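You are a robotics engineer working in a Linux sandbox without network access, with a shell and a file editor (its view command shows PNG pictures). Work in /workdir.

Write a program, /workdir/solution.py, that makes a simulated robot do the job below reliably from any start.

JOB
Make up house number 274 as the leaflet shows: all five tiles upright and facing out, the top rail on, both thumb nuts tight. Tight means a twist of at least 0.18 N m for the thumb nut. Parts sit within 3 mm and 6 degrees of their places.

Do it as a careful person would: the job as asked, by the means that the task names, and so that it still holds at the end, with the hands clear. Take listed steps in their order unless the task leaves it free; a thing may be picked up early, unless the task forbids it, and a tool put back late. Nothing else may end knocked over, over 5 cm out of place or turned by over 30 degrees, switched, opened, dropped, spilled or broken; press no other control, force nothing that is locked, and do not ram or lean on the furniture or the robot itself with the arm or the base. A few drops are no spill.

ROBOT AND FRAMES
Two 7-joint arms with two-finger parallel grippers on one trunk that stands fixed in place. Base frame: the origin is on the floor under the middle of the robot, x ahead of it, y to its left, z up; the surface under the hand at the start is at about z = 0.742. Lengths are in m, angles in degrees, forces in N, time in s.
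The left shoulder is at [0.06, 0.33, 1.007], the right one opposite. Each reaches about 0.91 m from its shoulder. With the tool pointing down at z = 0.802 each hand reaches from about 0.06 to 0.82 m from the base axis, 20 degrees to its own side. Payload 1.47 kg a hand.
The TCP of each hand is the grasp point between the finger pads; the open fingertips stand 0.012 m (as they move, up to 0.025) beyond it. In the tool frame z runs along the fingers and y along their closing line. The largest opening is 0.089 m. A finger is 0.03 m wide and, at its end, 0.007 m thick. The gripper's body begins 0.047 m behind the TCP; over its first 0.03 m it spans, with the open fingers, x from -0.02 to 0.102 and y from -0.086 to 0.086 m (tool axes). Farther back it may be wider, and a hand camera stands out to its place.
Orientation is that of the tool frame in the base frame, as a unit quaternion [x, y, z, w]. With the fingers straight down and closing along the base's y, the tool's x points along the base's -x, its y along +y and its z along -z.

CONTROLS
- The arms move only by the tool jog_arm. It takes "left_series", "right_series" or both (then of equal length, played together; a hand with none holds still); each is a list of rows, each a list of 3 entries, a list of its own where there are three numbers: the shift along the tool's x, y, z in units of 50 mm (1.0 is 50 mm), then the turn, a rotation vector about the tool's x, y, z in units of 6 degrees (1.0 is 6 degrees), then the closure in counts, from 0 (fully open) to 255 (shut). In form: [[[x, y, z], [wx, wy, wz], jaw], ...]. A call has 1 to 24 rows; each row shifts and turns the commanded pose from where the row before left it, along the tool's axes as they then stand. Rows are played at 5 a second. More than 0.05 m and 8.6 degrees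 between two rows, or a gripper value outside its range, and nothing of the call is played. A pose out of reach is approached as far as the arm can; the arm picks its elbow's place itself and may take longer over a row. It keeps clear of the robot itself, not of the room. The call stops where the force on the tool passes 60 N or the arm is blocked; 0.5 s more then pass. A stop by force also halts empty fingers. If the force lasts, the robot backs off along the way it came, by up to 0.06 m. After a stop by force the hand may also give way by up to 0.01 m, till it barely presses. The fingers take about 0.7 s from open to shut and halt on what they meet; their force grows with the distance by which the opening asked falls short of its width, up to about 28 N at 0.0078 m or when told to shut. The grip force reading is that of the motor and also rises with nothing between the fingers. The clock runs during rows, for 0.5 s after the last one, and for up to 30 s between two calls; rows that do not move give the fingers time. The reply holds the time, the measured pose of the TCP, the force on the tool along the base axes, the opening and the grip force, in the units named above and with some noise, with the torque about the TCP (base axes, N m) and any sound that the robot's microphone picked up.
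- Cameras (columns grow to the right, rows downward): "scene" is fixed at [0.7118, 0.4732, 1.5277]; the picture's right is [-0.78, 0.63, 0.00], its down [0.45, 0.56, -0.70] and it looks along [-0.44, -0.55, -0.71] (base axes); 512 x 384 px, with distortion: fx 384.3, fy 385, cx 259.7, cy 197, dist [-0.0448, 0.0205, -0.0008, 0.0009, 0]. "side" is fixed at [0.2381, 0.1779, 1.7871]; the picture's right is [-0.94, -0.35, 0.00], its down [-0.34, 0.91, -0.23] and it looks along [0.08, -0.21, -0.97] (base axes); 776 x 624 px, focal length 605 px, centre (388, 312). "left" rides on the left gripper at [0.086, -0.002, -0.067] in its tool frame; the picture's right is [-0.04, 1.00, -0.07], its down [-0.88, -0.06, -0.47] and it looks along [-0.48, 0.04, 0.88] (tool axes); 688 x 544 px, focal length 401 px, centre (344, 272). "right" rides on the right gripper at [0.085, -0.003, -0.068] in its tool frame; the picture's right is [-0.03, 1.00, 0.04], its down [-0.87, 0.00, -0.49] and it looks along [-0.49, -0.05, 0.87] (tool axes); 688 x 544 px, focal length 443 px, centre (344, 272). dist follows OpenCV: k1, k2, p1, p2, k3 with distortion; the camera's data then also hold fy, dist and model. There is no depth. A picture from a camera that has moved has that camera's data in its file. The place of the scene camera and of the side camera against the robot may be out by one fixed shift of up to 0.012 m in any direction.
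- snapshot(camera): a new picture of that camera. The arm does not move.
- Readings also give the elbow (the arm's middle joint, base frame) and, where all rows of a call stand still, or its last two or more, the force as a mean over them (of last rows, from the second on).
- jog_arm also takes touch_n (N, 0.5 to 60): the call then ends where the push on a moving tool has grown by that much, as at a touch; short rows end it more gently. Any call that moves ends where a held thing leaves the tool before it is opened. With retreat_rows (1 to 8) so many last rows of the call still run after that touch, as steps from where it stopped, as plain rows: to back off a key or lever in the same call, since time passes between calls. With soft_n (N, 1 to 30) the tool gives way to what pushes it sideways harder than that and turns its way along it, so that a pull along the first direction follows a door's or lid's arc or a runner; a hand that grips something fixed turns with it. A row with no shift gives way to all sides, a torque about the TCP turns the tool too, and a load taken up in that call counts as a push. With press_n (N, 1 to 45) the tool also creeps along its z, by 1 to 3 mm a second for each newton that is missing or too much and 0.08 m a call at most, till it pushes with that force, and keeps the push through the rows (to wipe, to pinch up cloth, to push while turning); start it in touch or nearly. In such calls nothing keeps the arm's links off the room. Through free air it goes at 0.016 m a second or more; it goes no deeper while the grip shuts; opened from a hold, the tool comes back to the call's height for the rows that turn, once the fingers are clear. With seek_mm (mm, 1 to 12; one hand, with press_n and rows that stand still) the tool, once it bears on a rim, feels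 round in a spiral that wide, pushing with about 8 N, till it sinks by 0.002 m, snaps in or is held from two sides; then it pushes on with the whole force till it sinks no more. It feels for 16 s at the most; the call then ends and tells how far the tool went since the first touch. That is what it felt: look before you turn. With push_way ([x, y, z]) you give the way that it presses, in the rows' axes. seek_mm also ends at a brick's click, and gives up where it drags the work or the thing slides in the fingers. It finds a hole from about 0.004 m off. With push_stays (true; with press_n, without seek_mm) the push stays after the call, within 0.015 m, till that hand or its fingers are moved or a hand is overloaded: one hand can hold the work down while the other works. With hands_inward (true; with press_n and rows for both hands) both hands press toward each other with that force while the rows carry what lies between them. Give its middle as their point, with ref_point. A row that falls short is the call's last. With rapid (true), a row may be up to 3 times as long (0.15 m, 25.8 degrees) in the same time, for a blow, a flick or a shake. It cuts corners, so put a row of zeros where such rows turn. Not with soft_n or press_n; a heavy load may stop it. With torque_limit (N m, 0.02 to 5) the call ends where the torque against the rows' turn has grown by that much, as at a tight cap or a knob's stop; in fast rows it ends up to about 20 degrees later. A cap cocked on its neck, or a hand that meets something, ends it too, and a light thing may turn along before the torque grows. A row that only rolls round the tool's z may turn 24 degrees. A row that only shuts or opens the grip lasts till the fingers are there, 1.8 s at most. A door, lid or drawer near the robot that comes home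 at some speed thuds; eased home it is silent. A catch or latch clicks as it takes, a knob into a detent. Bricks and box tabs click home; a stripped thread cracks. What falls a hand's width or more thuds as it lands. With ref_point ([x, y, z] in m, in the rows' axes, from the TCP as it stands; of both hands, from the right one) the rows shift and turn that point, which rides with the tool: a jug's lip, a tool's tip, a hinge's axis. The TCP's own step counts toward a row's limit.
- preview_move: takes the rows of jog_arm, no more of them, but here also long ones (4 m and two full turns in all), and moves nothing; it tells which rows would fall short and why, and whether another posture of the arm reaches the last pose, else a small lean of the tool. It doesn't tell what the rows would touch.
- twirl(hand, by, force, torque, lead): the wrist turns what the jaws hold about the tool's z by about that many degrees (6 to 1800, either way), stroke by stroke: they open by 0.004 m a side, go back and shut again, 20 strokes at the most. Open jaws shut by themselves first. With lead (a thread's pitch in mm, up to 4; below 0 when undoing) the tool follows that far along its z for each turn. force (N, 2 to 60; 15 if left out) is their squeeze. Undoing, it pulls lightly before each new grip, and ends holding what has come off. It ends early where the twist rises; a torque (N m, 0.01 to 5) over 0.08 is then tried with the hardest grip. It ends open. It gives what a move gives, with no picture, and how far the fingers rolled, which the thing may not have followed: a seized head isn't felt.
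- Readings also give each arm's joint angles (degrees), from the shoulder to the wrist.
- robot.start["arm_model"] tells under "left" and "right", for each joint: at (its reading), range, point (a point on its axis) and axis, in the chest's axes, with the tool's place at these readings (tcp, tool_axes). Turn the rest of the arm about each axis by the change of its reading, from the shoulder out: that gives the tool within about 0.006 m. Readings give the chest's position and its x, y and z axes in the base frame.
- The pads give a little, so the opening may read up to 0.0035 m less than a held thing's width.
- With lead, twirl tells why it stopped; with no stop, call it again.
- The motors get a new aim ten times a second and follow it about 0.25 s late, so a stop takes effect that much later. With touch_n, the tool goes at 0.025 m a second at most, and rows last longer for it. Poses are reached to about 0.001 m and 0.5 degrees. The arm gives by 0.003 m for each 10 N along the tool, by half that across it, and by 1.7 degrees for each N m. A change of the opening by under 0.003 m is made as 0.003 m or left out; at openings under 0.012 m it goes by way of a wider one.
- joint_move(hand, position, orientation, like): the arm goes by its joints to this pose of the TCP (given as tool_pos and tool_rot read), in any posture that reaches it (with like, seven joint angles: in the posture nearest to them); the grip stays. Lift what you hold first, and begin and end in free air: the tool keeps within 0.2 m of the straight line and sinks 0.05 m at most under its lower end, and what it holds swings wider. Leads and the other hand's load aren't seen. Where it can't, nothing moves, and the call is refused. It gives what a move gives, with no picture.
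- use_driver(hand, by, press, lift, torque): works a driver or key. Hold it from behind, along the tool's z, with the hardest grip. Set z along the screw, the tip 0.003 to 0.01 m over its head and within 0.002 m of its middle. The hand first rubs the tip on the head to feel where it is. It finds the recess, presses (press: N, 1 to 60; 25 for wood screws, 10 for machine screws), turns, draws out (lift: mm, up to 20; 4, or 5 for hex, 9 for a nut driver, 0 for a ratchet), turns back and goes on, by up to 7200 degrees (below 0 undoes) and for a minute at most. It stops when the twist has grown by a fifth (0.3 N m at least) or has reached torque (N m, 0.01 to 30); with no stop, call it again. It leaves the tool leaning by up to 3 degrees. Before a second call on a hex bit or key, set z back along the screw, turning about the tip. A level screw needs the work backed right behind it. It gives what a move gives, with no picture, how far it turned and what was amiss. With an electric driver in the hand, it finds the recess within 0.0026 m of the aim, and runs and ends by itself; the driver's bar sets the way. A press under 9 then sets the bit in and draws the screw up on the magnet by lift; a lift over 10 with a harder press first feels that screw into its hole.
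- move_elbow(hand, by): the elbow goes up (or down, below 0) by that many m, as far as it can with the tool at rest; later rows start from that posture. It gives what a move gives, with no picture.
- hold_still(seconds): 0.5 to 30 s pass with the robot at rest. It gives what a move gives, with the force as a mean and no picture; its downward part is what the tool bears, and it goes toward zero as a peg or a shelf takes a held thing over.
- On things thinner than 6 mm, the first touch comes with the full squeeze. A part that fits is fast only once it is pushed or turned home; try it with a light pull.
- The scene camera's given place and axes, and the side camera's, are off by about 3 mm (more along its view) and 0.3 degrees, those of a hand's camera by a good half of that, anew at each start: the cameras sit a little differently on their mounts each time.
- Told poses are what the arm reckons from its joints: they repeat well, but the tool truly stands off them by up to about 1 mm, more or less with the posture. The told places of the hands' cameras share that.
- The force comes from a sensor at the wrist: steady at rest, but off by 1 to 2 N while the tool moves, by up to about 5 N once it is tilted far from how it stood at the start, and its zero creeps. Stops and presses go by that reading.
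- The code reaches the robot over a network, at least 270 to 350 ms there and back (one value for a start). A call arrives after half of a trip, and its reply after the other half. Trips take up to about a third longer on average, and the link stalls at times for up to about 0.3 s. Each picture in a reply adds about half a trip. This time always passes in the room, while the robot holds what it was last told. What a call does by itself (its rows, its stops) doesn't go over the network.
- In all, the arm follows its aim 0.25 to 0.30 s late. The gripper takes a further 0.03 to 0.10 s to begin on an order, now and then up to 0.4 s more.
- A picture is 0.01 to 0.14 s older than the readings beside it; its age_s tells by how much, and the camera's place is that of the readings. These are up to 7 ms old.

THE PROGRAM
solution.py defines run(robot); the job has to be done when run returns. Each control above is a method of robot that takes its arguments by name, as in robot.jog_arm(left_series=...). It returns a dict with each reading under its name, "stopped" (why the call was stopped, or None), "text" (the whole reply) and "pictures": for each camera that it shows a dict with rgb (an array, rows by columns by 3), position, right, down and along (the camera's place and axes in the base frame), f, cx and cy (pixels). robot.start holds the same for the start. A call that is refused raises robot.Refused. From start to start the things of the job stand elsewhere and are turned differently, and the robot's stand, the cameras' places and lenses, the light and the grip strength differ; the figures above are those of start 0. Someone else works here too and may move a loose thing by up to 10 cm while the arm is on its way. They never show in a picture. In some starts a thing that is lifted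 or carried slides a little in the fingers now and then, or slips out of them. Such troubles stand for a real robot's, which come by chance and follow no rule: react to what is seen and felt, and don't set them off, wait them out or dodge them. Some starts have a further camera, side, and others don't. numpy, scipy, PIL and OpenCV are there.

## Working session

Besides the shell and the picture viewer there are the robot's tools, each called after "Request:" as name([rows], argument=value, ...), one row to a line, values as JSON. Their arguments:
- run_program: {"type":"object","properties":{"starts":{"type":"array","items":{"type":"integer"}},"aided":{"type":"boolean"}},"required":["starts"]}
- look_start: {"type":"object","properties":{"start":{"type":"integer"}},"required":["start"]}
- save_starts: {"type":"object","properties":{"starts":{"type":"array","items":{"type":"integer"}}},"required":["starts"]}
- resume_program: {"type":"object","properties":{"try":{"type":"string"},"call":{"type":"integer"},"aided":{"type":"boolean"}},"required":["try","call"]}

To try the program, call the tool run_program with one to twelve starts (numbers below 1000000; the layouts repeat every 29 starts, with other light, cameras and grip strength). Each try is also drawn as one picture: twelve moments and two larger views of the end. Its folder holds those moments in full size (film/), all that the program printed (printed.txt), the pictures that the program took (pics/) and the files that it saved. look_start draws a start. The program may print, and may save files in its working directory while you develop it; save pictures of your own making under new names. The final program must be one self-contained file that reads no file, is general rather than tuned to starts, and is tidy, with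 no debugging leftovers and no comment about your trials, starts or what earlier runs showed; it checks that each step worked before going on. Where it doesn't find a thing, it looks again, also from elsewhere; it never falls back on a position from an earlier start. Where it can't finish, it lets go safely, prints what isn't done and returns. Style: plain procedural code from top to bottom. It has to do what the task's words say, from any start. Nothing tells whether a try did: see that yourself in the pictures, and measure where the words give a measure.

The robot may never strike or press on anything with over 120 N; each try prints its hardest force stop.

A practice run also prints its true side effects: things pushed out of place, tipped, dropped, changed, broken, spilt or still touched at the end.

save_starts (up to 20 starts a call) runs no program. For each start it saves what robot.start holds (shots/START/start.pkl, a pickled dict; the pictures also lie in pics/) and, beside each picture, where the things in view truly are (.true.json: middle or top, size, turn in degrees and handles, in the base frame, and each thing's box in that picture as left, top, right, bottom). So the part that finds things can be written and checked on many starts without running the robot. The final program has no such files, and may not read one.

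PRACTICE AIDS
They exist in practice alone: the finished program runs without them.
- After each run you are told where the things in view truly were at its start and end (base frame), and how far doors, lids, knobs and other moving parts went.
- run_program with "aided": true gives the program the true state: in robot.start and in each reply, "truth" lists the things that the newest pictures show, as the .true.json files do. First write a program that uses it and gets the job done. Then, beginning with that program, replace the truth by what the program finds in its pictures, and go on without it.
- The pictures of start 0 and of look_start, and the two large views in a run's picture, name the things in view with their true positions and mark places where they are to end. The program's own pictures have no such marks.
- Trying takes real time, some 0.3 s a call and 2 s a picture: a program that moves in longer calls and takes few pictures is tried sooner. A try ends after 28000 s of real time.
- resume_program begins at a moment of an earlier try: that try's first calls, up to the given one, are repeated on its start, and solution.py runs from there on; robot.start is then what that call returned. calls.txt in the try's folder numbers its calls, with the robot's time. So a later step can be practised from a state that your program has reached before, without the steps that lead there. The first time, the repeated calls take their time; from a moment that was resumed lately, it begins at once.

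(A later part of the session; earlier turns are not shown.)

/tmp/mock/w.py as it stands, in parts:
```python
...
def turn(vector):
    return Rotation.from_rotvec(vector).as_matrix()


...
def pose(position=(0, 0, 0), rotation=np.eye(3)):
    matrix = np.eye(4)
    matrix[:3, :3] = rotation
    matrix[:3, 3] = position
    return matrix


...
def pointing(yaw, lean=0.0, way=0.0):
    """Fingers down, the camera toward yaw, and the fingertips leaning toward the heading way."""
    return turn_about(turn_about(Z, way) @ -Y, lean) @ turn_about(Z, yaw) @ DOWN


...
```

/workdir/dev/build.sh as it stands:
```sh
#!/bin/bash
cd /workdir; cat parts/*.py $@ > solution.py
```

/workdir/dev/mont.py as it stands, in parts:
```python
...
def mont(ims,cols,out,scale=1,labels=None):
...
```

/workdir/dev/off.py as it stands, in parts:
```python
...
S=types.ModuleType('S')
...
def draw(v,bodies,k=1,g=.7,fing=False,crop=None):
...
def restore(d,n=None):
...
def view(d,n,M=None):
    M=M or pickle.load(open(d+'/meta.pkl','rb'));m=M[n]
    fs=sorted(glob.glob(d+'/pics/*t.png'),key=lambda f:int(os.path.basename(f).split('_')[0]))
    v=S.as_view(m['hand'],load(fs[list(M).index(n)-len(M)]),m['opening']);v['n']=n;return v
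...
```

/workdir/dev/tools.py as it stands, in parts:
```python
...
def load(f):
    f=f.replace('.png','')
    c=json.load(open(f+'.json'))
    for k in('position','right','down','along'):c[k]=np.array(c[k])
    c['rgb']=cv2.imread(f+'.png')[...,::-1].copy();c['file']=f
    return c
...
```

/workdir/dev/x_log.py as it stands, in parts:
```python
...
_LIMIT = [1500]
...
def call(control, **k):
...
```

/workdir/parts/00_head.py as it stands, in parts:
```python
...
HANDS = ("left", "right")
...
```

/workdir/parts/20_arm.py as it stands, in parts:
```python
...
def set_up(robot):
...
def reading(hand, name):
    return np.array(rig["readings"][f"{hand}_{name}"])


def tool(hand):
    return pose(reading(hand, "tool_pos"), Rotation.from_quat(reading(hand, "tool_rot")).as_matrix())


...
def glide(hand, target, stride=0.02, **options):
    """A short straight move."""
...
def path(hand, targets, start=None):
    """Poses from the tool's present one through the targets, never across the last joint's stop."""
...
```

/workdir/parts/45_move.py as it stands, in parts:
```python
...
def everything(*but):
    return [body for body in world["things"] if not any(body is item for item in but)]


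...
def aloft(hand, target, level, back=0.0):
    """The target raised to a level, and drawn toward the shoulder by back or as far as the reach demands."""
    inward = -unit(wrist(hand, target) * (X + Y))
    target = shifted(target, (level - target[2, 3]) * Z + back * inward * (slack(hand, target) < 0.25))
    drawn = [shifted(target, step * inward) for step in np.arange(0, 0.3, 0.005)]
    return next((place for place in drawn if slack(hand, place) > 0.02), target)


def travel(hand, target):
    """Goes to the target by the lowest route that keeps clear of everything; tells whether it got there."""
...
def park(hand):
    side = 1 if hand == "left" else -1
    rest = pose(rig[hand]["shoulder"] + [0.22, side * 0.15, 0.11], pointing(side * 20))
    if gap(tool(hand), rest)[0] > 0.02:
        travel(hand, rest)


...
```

```bash
cd /workdir; L=runs/012_start37/log.txt; cat > dev/l.sh <<'E'
#!/bin/bash
# compact log: dev/l.sh file from to
sed -n "${2:-1},${3:-\$}p" $1 | grep -v -E 'snapshot|>see_|>still_|<travel True|>settle|>line_up|>sink|<let_go|>let_go|>plan' | sed -E 's/ q \[[^]]*\]//; s/jog_arm \{(left|right)_series=/j/; s/ +\[t[0-9]+ r[0-9]+\]//; s/\{hold=.*\}//; s/^ +//' | cut -c1-${W:-170}
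E
chmod +x dev/l.sh; a=$(grep -n '>take TILE' $L | head -1 | cut -d: -f1); b=$(grep -n '>take TILE' $L | sed -n 2p | cut -d: -f1); dev/l.sh $L $a $b; echo; a=$(grep -n '>take RAIL' $L | cut -d: -f1); dev/l.sh $L $a $((a+75))
```

```text
>take TILEsprig<324.2 -23.4 791.4 y-95.7 t0.0@-115> 
>travel left <324.2 -23.4 887.9 y-95.7 t0.0@64>
#35 j18} <323.3 -22.6 887.8 y-95.8 t0.4@150> w26.0 F [0.0, 0.2, 0.0] T [-0.03, -0.01, 0.0] 
<still_there True TILEsprig<325.0 -23.8 791.4 y-94.6 t0.2@-5> fit0.84
#37 j6 touch_n=6} <325.3 -24.0 862.7 y-94.6 t0.2@-2> w26.0 F [0.0, 0.0, 0.0] T [0.0, -0.01, 0.0] 
<still_there True TILEsprig<325.3 -23.8 791.4 y-95.1 t0.2@-5> fit0.75
#39 j5 touch_n=6} <325.4 -24.8 837.6 y-94.9 t0.4@166> w26.0 F [-0.3, 0.4, 0.2] T [-0.06, -0.05, 0.0] 
<still_there True TILEsprig<325.1 -25.2 791.4 y-94.4 t0.1@-5> fit0.72
<settle 0.0004113
#41 j2} <325.7 -24.9 838.0 y-94.9 t0.3@177> w8.5 F [-0.1, 0.5, 0.2] T [-0.06, -0.04, 0.0] 
#42 j4} <325.7 -24.1 872.6 y-94.9 t0.3@177> w8.5 F [0.1, 0.0, -0.6] T [0.0, 0.01, -0.01] 
<take True TILEsprig<325.1 -24.4 826.0 y-94.4 t0.1@-5> fit0.72
>insert_tile TILEsprig<325.1 -24.4 826.0 y-94.4 t0.1@-5> fit0.72 
>travel left <542.1 -15.8 949.7 y-90.4 t0.0@-49>
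#43 j15} <542.4 -17.4 950.1 y-90.8 t0.4@-116> w8.5 F [-0.1, 0.1, -0.7] T [-0.01, -0.01, 0.0] 
<see_in_hand True TILEsprig<542.0 -18.1 904.9 y-90.6 t1.5@-76> fit0.74
<see_frame 0.6448
#45 j2} <543.0 -13.2 921.6 y-90.3 t1.5@-71> w8.5 F [-0.1, 0.1, -0.6] T [-0.02, -0.02, 0.0] 
<settle 0.001032
<line_up True TILEsprig<543.2 -14.8 876.4 y-90.1 t0.5@-126> fit0.74
<see_in_hand True TILEsprig<542.9 -16.2 877.4 y-90.0 t1.7@-99> fit0.68
<see_frame 0.6884
#47 j1} <544.1 -10.8 916.4 y-90.8 t3.5@-86> w8.5 F [-0.2, 0.3, -0.5] T [-0.03, -0.05, 0.0] 
#48 j1} <543.5 -11.2 916.6 y-90.9 t3.2@-87> w8.5 F [0.0, 0.2, -0.6] T [-0.03, 0.0, -0.01] 
<settle 0.000129
<line_up True TILEsprig<543.1 -15.5 872.6 y-90.6 t0.1@66> fit0.68
#49 j8 touch_n=4} <543.2 -11.8 902.0 y-90.9 t3.2@-87> w8.5 F [0.1, 0.2, -0.7] T [-0.02, 0.01, 0.0] 
<sink 0.04885 TILEsprig<542.8 -16.1 858.0 y-90.6 t0.1@66> fit0.68
#50 j10 touch_n=6} <541.8 -12.7 875.0 y-90.9 t3.2@-87> w8.5 F [1.1, -4.8, -6.2] T [-0.04, -0.1, 0.1] stopped in row 7 (left hand): the force on the tool changed by as muc
<sink 0.02185 TILEsprig<541.4 -17.0 831.0 y-90.6 t0.1@66> fit0.68
#51 j2} <543.1 -11.3 878.5 y-90.9 t3.1@-87> w15.6 F [-0.2, 0.0, 0.1] T [0.0, -0.04, 0.0] 
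#52 j3} <542.5 -11.4 923.8 y-90.9 t3.0@-85> w15.6 F [0.4, 0.2, 0.0] T [-0.02, 0.06, -0.01] 
<insert_tile True TILEsprig<543.1 -15.5 809.1 y-90.5 t0.0@130> fit0.68
<plan  TILEsprig<338.9 124.4 791.4 y84.3 t0.0@-115>
>take TILEsprig<338.9 124.4 791.4 y84.3 t0.0@-115> 

>take RAIL<436.3 -172.7 743.0 y-90.0 t0.0@62> fit0.78 
>travel right <436.3 -172.7 820.5 y90.0 t0.0@-117>
#153 j10} <435.9 -172.6 820.7 y90.1 t0.1@45> w29.6 F [0.1, -0.2, 0.2] T [0.05, 0.01, -0.01] 
<still_there True RAIL<436.4 -171.9 743.0 y90.1 t0.0@62> fit0.83
#155 j6 touch_n=6} <437.0 -171.8 795.2 y90.1 t0.1@45> w29.6 F [0.1, -0.1, 0.1] T [0.02, 0.03, 0.0] 
<still_there True RAIL<436.3 -171.9 743.0 y90.1 t0.0@62> fit0.86
#157 j5 touch_n=6} <435.8 -172.1 770.7 y90.1 t0.2@90> w29.6 F [0.0, -0.3, -0.1] T [0.04, 0.01, -0.01] 
<still_there True RAIL<436.5 -171.9 743.0 y90.1 t0.0@62> fit0.88
#159 j1} <436.2 -172.2 771.1 y90.0 t0.4@-78> w29.6 F [0.2, -0.4, 0.1] T [0.06, 0.03, -0.01] 
<settle 0.000484
#160 j2} <436.1 -172.2 771.1 y90.1 t0.4@-78> w20.8 F [-0.6, -1.0, 1.7] T [-0.14, -0.02, -0.06] 
#161 j4} <436.8 -172.4 805.8 y90.0 t0.4@-78> w20.8 F [0.0, -0.3, -1.7] T [0.05, 0.01, -0.02] 
<take True RAIL<437.2 -172.1 777.7 y90.0 t0.0@144> fit0.88
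>lay_rail RAIL<437.2 -172.1 777.7 y90.0 t0.0@144> fit0.88 
>travel right <541.4 -131.5 909.8 y89.5 t0.0@-49>
#162 j12} <542.0 -131.4 908.7 y89.6 t0.2@134> w20.8 F [0.0, -0.2, -1.8] T [0.04, 0.0, -0.01] 
<see_in_hand True RAIL<541.8 -133.6 877.5 y89.4 t1.2@-110> fit0.81
<see_frame 0.5682
#164 j1} <541.4 -128.9 903.9 y89.6 t0.9@-112> w20.8 F [0.1, -0.1, -1.4] T [0.03, 0.01, -0.01] 
<settle 0.001003
<line_up True RAIL<541.1 -131.6 872.8 y89.4 t0.3@-147> fit0.81
<see_in_hand True RAIL<541.4 -136.9 872.4 y89.4 t0.4@-151> fit0.82
<see_frame 0.5844
#166 j1} <542.3 -122.8 899.4 y89.5 t1.4@-125> w20.8 F [-0.2, -0.2, -1.8] T [0.03, -0.02, -0.01] 
#167 j1} <541.2 -122.9 898.6 y90.0 t1.4@-120> w20.8 F [-0.1, -0.2, -1.8] T [0.04, 0.0, -0.01] 
#168 j1} <542.6 -123.2 900.8 y90.0 t1.4@-120> w20.8 F [0.0, -0.4, -1.9] T [0.07, 0.0, -0.01] 
#169 j1} <541.3 -123.1 898.6 y89.7 t1.0@-141> w20.8 F [-0.1, -0.5, -2.0] T [0.09, -0.01, -0.01] 
#170 j1} <541.4 -122.8 899.1 y89.6 t1.3@-104> w20.8 F [0.1, -0.2, -2.1] T [0.05, 0.01, -0.01] 
<settle 0.0006146
<line_up True RAIL<541.4 -131.1 867.7 y89.4 t0.4@136> fit0.82
#171 j16 touch_n=5} <541.6 -122.9 895.1 y89.6 t1.0@-114> w20.8 F [0.1, -0.5, -1.4] T [0.19, 0.02, -0.01] stopped in row 7 (right hand): the force on the tool changed by a
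<sink 0.01762 RAIL<541.5 -130.9 863.6 y89.4 t0.3@-158> fit0.82
#172 j1} <540.9 -123.4 902.5 y89.5 t1.0@-114> w20.8 F [0.0, -0.5, -2.0] T [0.09, 0.01, -0.01] 
<see_in_hand True RAIL<540.7 -137.8 871.1 y89.4 t0.4@-117> fit0.80
<see_frame 0.6349
#174 j1} <542.7 -117.2 899.4 y89.8 t1.4@-106> w20.8 F [0.1, -0.3, -2.3] T [0.05, 0.02, 0.0] 
#175 j1} <541.5 -116.1 899.5 y90.0 t1.5@-112> w20.8 F [-0.2, -0.3, -1.9] T [0.05, -0.02, 0.0] 
#176 j1} <542.7 -117.5 898.9 y89.5 t1.6@-127> w20.8 F [-0.1, -0.2, -1.7] T [0.04, 0.0, -0.01] 
#177 j1} <541.1 -117.2 899.6 y89.5 t1.5@-108> w20.8 F [-0.1, -0.3, -1.8] T [0.06, 0.0, 0.0] 
#178 j1} <542.6 -116.7 898.5 y90.0 t1.1@-116> w20.8 F [-0.1, -0.5, -1.9] T [0.07, 0.0, -0.01] 
#179 j1} <542.6 -116.7 899.5 y89.5 t1.5@-108> w20.8 F [-0.1, -0.3, -1.9] T [0.07, -0.01, 0.0] 
#180 j1} <541.6 -116.8 900.1 y89.5 t1.5@-108> w20.8 F [-0.2, -0.5, -1.7] T [0.09, -0.02, 0.0] 
#181 j1} <541.7 -117.3 898.5 y90.0 t1.3@-140> w20.8 F [-0.2, -0.3, -2.0] T [0.05, -0.03, -0.01] 
<settle 0.001238
<line_up True RAIL<541.3 -131.6 867.0 y89.9 t0.6@-47> fit0.80
#182 j15 touch_n=5} <542.0 -117.0 887.0 y90.2 t1.1@-158> w20.8 F [0.0, -0.5, -1.8] T [0.1, 0.01, 0.0] stopped in row 12 (right hand): the force on the tool changed by as 
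<sink 0.009682 RAIL<541.6 -131.1 855.4 y90.0 t1.0@-60> fit0.80
#183 j1} <541.5 -117.2 895.0 y90.2 t1.4@-139> w20.8 F [-0.4, -0.1, -2.1] T [0.03, -0.05, -0.01] 
```

```bash
cd /workdir && cat > dev/show.py <<'E'
from off import *
d=glob.glob('runs/'+sys.argv[1]+'*')[0];ims=[]
for n in sys.argv[4:]:
    v=restore(d,int(n.rstrip('r')));ims.append(draw(v,[] if 'r' in n else [b for b in S.everything() if len(b['shape']['edges'])],g=float(os.environ.get('G',.6)),fing='r' not in n))
mont(ims,int(sys.argv[2]),'pics/m.png',float(sys.argv[3]),sys.argv[4:])
E
python3 dev/show.py 012 3 .9 38 40 44 154 158 163
```

```text
(no output)
```

View /workdir/pics/m.png

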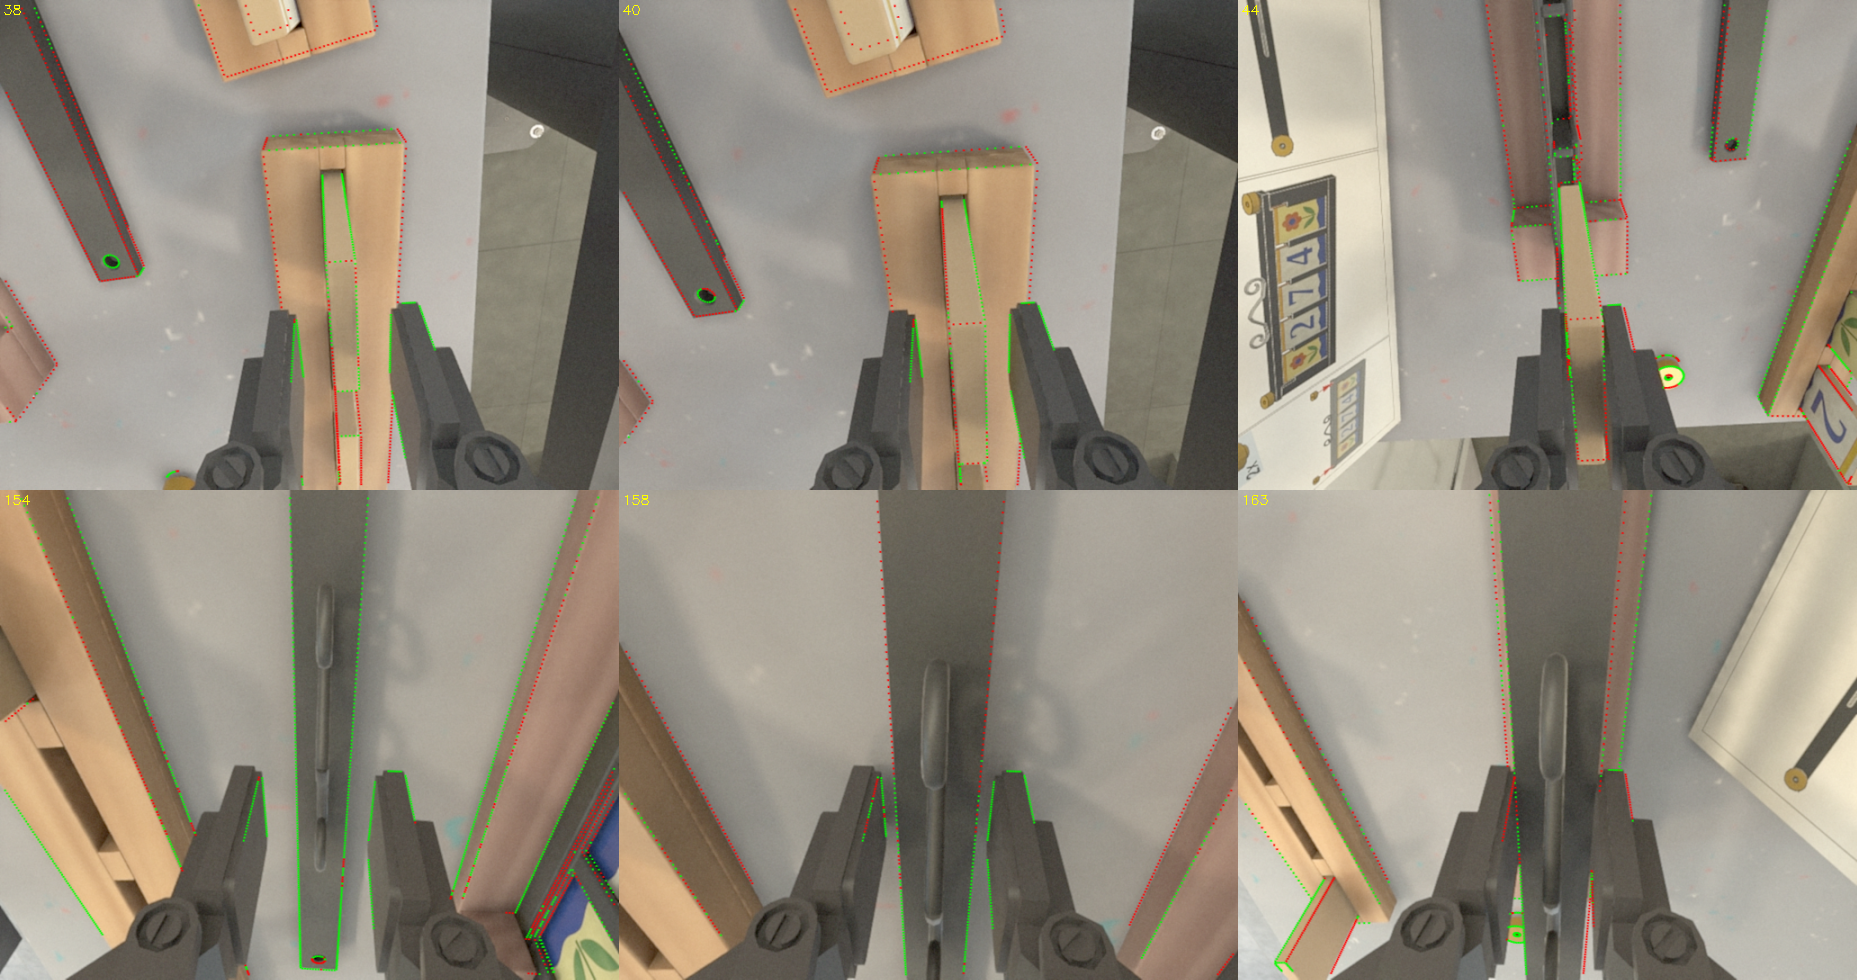

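```bash
cd /workdir
cat > dev/x_q.py <<'E'
def run(robot):
    import pickle
    set_up(robot)
    for hand in HANDS: glide(hand, aloft(hand, tool(hand), 1.12, 0.05), 0.04)
    park('left'); h='right'; out=[]
    rnd=np.random.default_rng(1)
    for T in (pose([.45,-.2,1.05],pointing(70)), pose([.45,-.15,1.05],pointing(70,35,70))):
        travel(h,T)
        for i in range(50):
            a=rnd.normal(size=3)*.5; b=rnd.normal(size=3)*.2*(i>=16)
            if 16<=i<32:a*=0
            before=tool(h)
            call('jog_arm',right_series=[[(a/50).tolist(),(b/6).tolist(),0]],**({'touch_n':10} if i>=42 else {}))
            out.append((a,b,before,tool(h),reading(h,'joint angles')))
    pickle.dump(out,open('q.pkl','wb'))
_LIMIT[0] = 400
E
bash dev/build.sh dev/x_log.py dev/x_q.py; timeout 100 python3 dev/mock.py 0 && echo mock ok
```

```text
mock ok
```

Request:
run_program(starts=[19])

```text
start 19: the program ran to its end; ended at 133 s after 107 calls; force stops 0; side effects: none; picture: runs/013_start19/film.png
truly, at the start (base frame, m): sprig tile middle [0.573, -0.141, 0.779], turned 95.0 degrees; number two tile middle [0.618, 0.225, 0.779], turned -98.0 degrees; number seven tile middle [0.598, 0.087, 0.779], turned -97.0 degrees; number four tile middle [0.627, 0.294, 0.779], turned 82.0 degrees; sprig tile middle [0.579, -0.21, 0.779], turned 96.0 degrees; top rail middle [0.677, 0.001, 0.751], turned -101.0 degrees; thumb nut middle [0.753, 0.171, 0.74], turned -6.0 degrees; thumb nut middle [0.701, -0.185, 0.74], turned 57.0 degrees; number five tile middle [0.586, -0.28, 0.779], turned -84.0 degrees; slotted holder middle [0.576, -0.176, 0.743], turned -84.0 degrees; number one tile middle [0.566, -0.072, 0.779], turned -84.0 degrees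; star piece middle [0.612, -0.485, 0.74], turned -63.0 degrees; corner piece middle [0.496, -0.562, 0.739], turned -67.0 degrees; number nine tile middle [0.608, 0.156, 0.779], turned -98.0 degrees; edge piece middle [0.613, -0.61, 0.74], turned -115.0 degrees; slotted holder middle [0.613, 0.191, 0.743], turned -98.0 degrees
truly, at the end (base frame, m): sprig tile middle [0.573, -0.141, 0.779], turned 95.0 degrees; number two tile middle [0.618, 0.225, 0.779], turned -98.0 degrees; number seven tile middle [0.598, 0.087, 0.779], turned -97.0 degrees; number four tile middle [0.627, 0.294, 0.779], turned 82.0 degrees; sprig tile middle [0.579, -0.21, 0.779], turned 96.0 degrees; top rail middle [0.677, 0.001, 0.751], turned -101.0 degrees; thumb nut middle [0.753, 0.171, 0.74], turned -6.0 degrees; thumb nut middle [0.701, -0.185, 0.74], turned 57.0 degrees; number one tile middle [0.566, -0.072, 0.779], turned -84.0 degrees; number five tile middle [0.586, -0.28, 0.779], turned -84.0 degrees; slotted holder middle [0.576, -0.176, 0.743], turned -84.0 degrees; number nine tile middle [0.608, 0.156, 0.779], turned -98.0 degrees
```

```bash
cd /workdir && cat > /tmp/q.py <<'E'
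import sys;sys.path.insert(0,'/workdir/dev')
from off import *
np.set_printoptions(precision=2)
Q=pickle.load(open('runs/013_start19/q.pkl','rb'))
for k,rng in ((0,range(0,32)),(50,list(range(0,8))+list(range(16,24)))):
  C=Q[k][2].copy()
  for i,(a,b,B,A,q) in enumerate(Q[k:k+50]):
    C=C@S.pose(a*.001,S.turn(np.radians(b)))
    e=lambda T:S.Rotation.from_matrix(T[:3,:3]).as_euler('xyz',degrees=True)
    if i in rng:print(i,C[:3,3]*1000,A[:3,3]*1000,*((e(C),e(A)) if i>=15 else ()))
E
python3 /tmp/q.py
```

```text
0 [ 450.65 -200.18 1049.24] [ 450.  -200.2 1049.5]
1 [ 450.83 -200.53 1049.05] [ 450.  -200.2 1049.5]
2 [ 450.62 -200.85 1049.3 ] [ 450.  -200.2 1049.5]
3 [ 450.37 -201.17 1049.29] [ 450.7 -201.1 1049.2]
4 [ 449.02 -202.12 1049.38] [ 448.9 -202.2 1049.5]
5 [ 448.86 -200.94 1049.57] [ 448.4 -201.4 1049.3]
6 [ 448.   -200.9  1049.48] [ 447.7 -200.8 1049.5]
7 [ 447.54 -200.77 1049.53] [ 447.8 -200.8 1049.5]
8 [ 448.06 -200.64 1049.37] [ 447.8 -200.8 1049.5]
9 [ 447.71 -200.05 1048.91] [ 447.1 -199.6 1048.3]
10 [ 447.84 -200.07 1049.4 ] [ 447.2 -199.9 1049.7]
11 [ 448.24 -200.09 1050.23] [ 447.2 -199.9 1049.5]
12 [ 448.46 -200.6  1050.1 ] [ 447.9 -200.6 1049.6]
13 [ 448.23 -200.57 1049.71] [ 447.8 -200.6 1049.6]
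14 [ 448.7  -200.27 1050.03] [ 448.5 -200.  1049.5]
15 [ 448.97 -199.9  1050.08] [ 448.5 -200.1 1049.6] [179.91   0.07  70.05] [179.91   0.07  70.05]
16 [ 448.97 -199.9  1050.08] [ 448.5 -200.1 1049.6] [179.97   0.2   69.88] [179.91   0.07  70.05]
17 [ 448.97 -199.9  1050.08] [ 448.5 -200.1 1049.6] [-179.95    0.37   70.18] [179.91   0.07  70.05]
18 [ 448.97 -199.9  1050.08] [ 448.5 -200.  1049.4] [-179.92    0.41   70.01] [-179.77    0.53   70.05]
19 [ 448.97 -199.9  1050.08] [ 448.6 -200.  1049.6] [-179.83    0.62   69.88] [-179.77    0.53   70.05]
20 [ 448.97 -199.9  1050.08] [ 448.6 -200.  1049.5] [-179.7     0.11   70.07] [-179.46    0.18   70.05]
21 [ 448.97 -199.9  1050.08] [ 448.6 -200.1 1049.6] [-179.81    0.18   69.97] [-179.46    0.18   70.05]
22 [ 448.97 -199.9  1050.08] [ 448.7 -200.3 1049.8] [-179.97    0.24   70.16] [179.91   0.07  70.05]
23 [ 448.97 -199.9  1050.08] [ 448.4 -199.9 1049.4] [-179.68    0.25   70.17] [-179.46    0.18   70.05]
24 [ 448.97 -199.9  1050.08] [ 448.6 -200.1 1049.6] [-179.6     0.19   70.4 ] [-179.46    0.18   70.05]
25 [ 448.97 -199.9  1050.08] [ 448.6 -200.1 1049.6] [-179.78    0.27   70.08] [-179.46    0.18   70.05]
26 [ 448.97 -199.9  1050.08] [ 448.7 -200.2 1049.8] [-179.78    0.09   70.12] [-179.78   -0.29   70.05]
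27 [ 448.97 -199.9  1050.08] [ 448.5 -200.1 1049.6] [-179.65   -0.3    70.08] [-179.72   -0.2    70.05]
28 [ 448.97 -199.9  1050.08] [ 448.5 -200.1 1049.6] [-179.62   -0.3    70.04] [-179.72   -0.2    70.05]
29 [ 448.97 -199.9  1050.08] [ 448.7 -200.5 1049.6] [-179.86   -0.42   69.78] [-179.98   -0.57   69.64]
30 [ 448.97 -199.9  1050.08] [ 448.5 -200.1 1049.5] [-179.28   -0.6    70.01] [-179.25   -0.53   70.05]
31 [ 448.97 -199.9  1050.08] [ 448.6 -200.3 1049.7] [-179.25   -0.51   69.76] [-179.34   -0.46   69.63]
0 [ 450.6  -150.23 1050.33] [ 450.7 -150.2 1050.6]
1 [ 450.83 -149.59 1050.61] [ 450.7 -150.2 1050.5]
2 [ 450.32 -149.79 1050.58] [ 450.7 -150.2 1050.5]
3 [ 450.74 -150.7  1050.13] [ 450.7 -150.2 1050.5]
4 [ 450.13 -150.85 1050.44] [ 449.8 -150.7 1050.5]
5 [ 450.34 -150.29 1050.58] [ 449.9 -150.7 1050.4]
6 [ 450.94 -150.99 1051.65] [ 451.4 -151.2 1051.4]
7 [ 450.54 -151.36 1051.19] [ 450.7 -151.9 1051.7]
16 [ 451.8  -151.97 1051.64] [ 451.1 -152.5 1051.4] [-179.85  -34.74   70.12] [-179.92  -35.01   69.99]
17 [ 451.8  -151.97 1051.64] [ 451.1 -152.5 1051.4] [-179.69  -34.92   70.03] [-179.92  -35.01   69.99]
18 [ 451.8  -151.97 1051.64] [ 451.1 -152.5 1051.4] [-179.58  -34.69   70.11] [-179.92  -35.01   69.99]
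19 [ 451.8  -151.97 1051.64] [ 451.1 -152.5 1051.4] [-179.71  -34.87   70.08] [-179.92  -35.01   69.99]
20 [ 451.8  -151.97 1051.64] [ 451.1 -152.5 1051.4] [-179.63  -34.93   70.17] [-179.92  -35.01   69.99]
21 [ 451.8  -151.97 1051.64] [ 452.  -151.9 1052. ] [-179.62  -35.23   70.29] [-179.55  -35.35   70.37]
22 [ 451.8  -151.97 1051.64] [ 452.  -151.9 1052.1] [-179.74  -35.34   70.28] [-179.55  -35.35   70.37]
23 [ 451.8  -151.97 1051.64] [ 451.9 -152.  1052.2] [-179.68  -35.56   69.94] [-179.86  -35.76   69.94]
```

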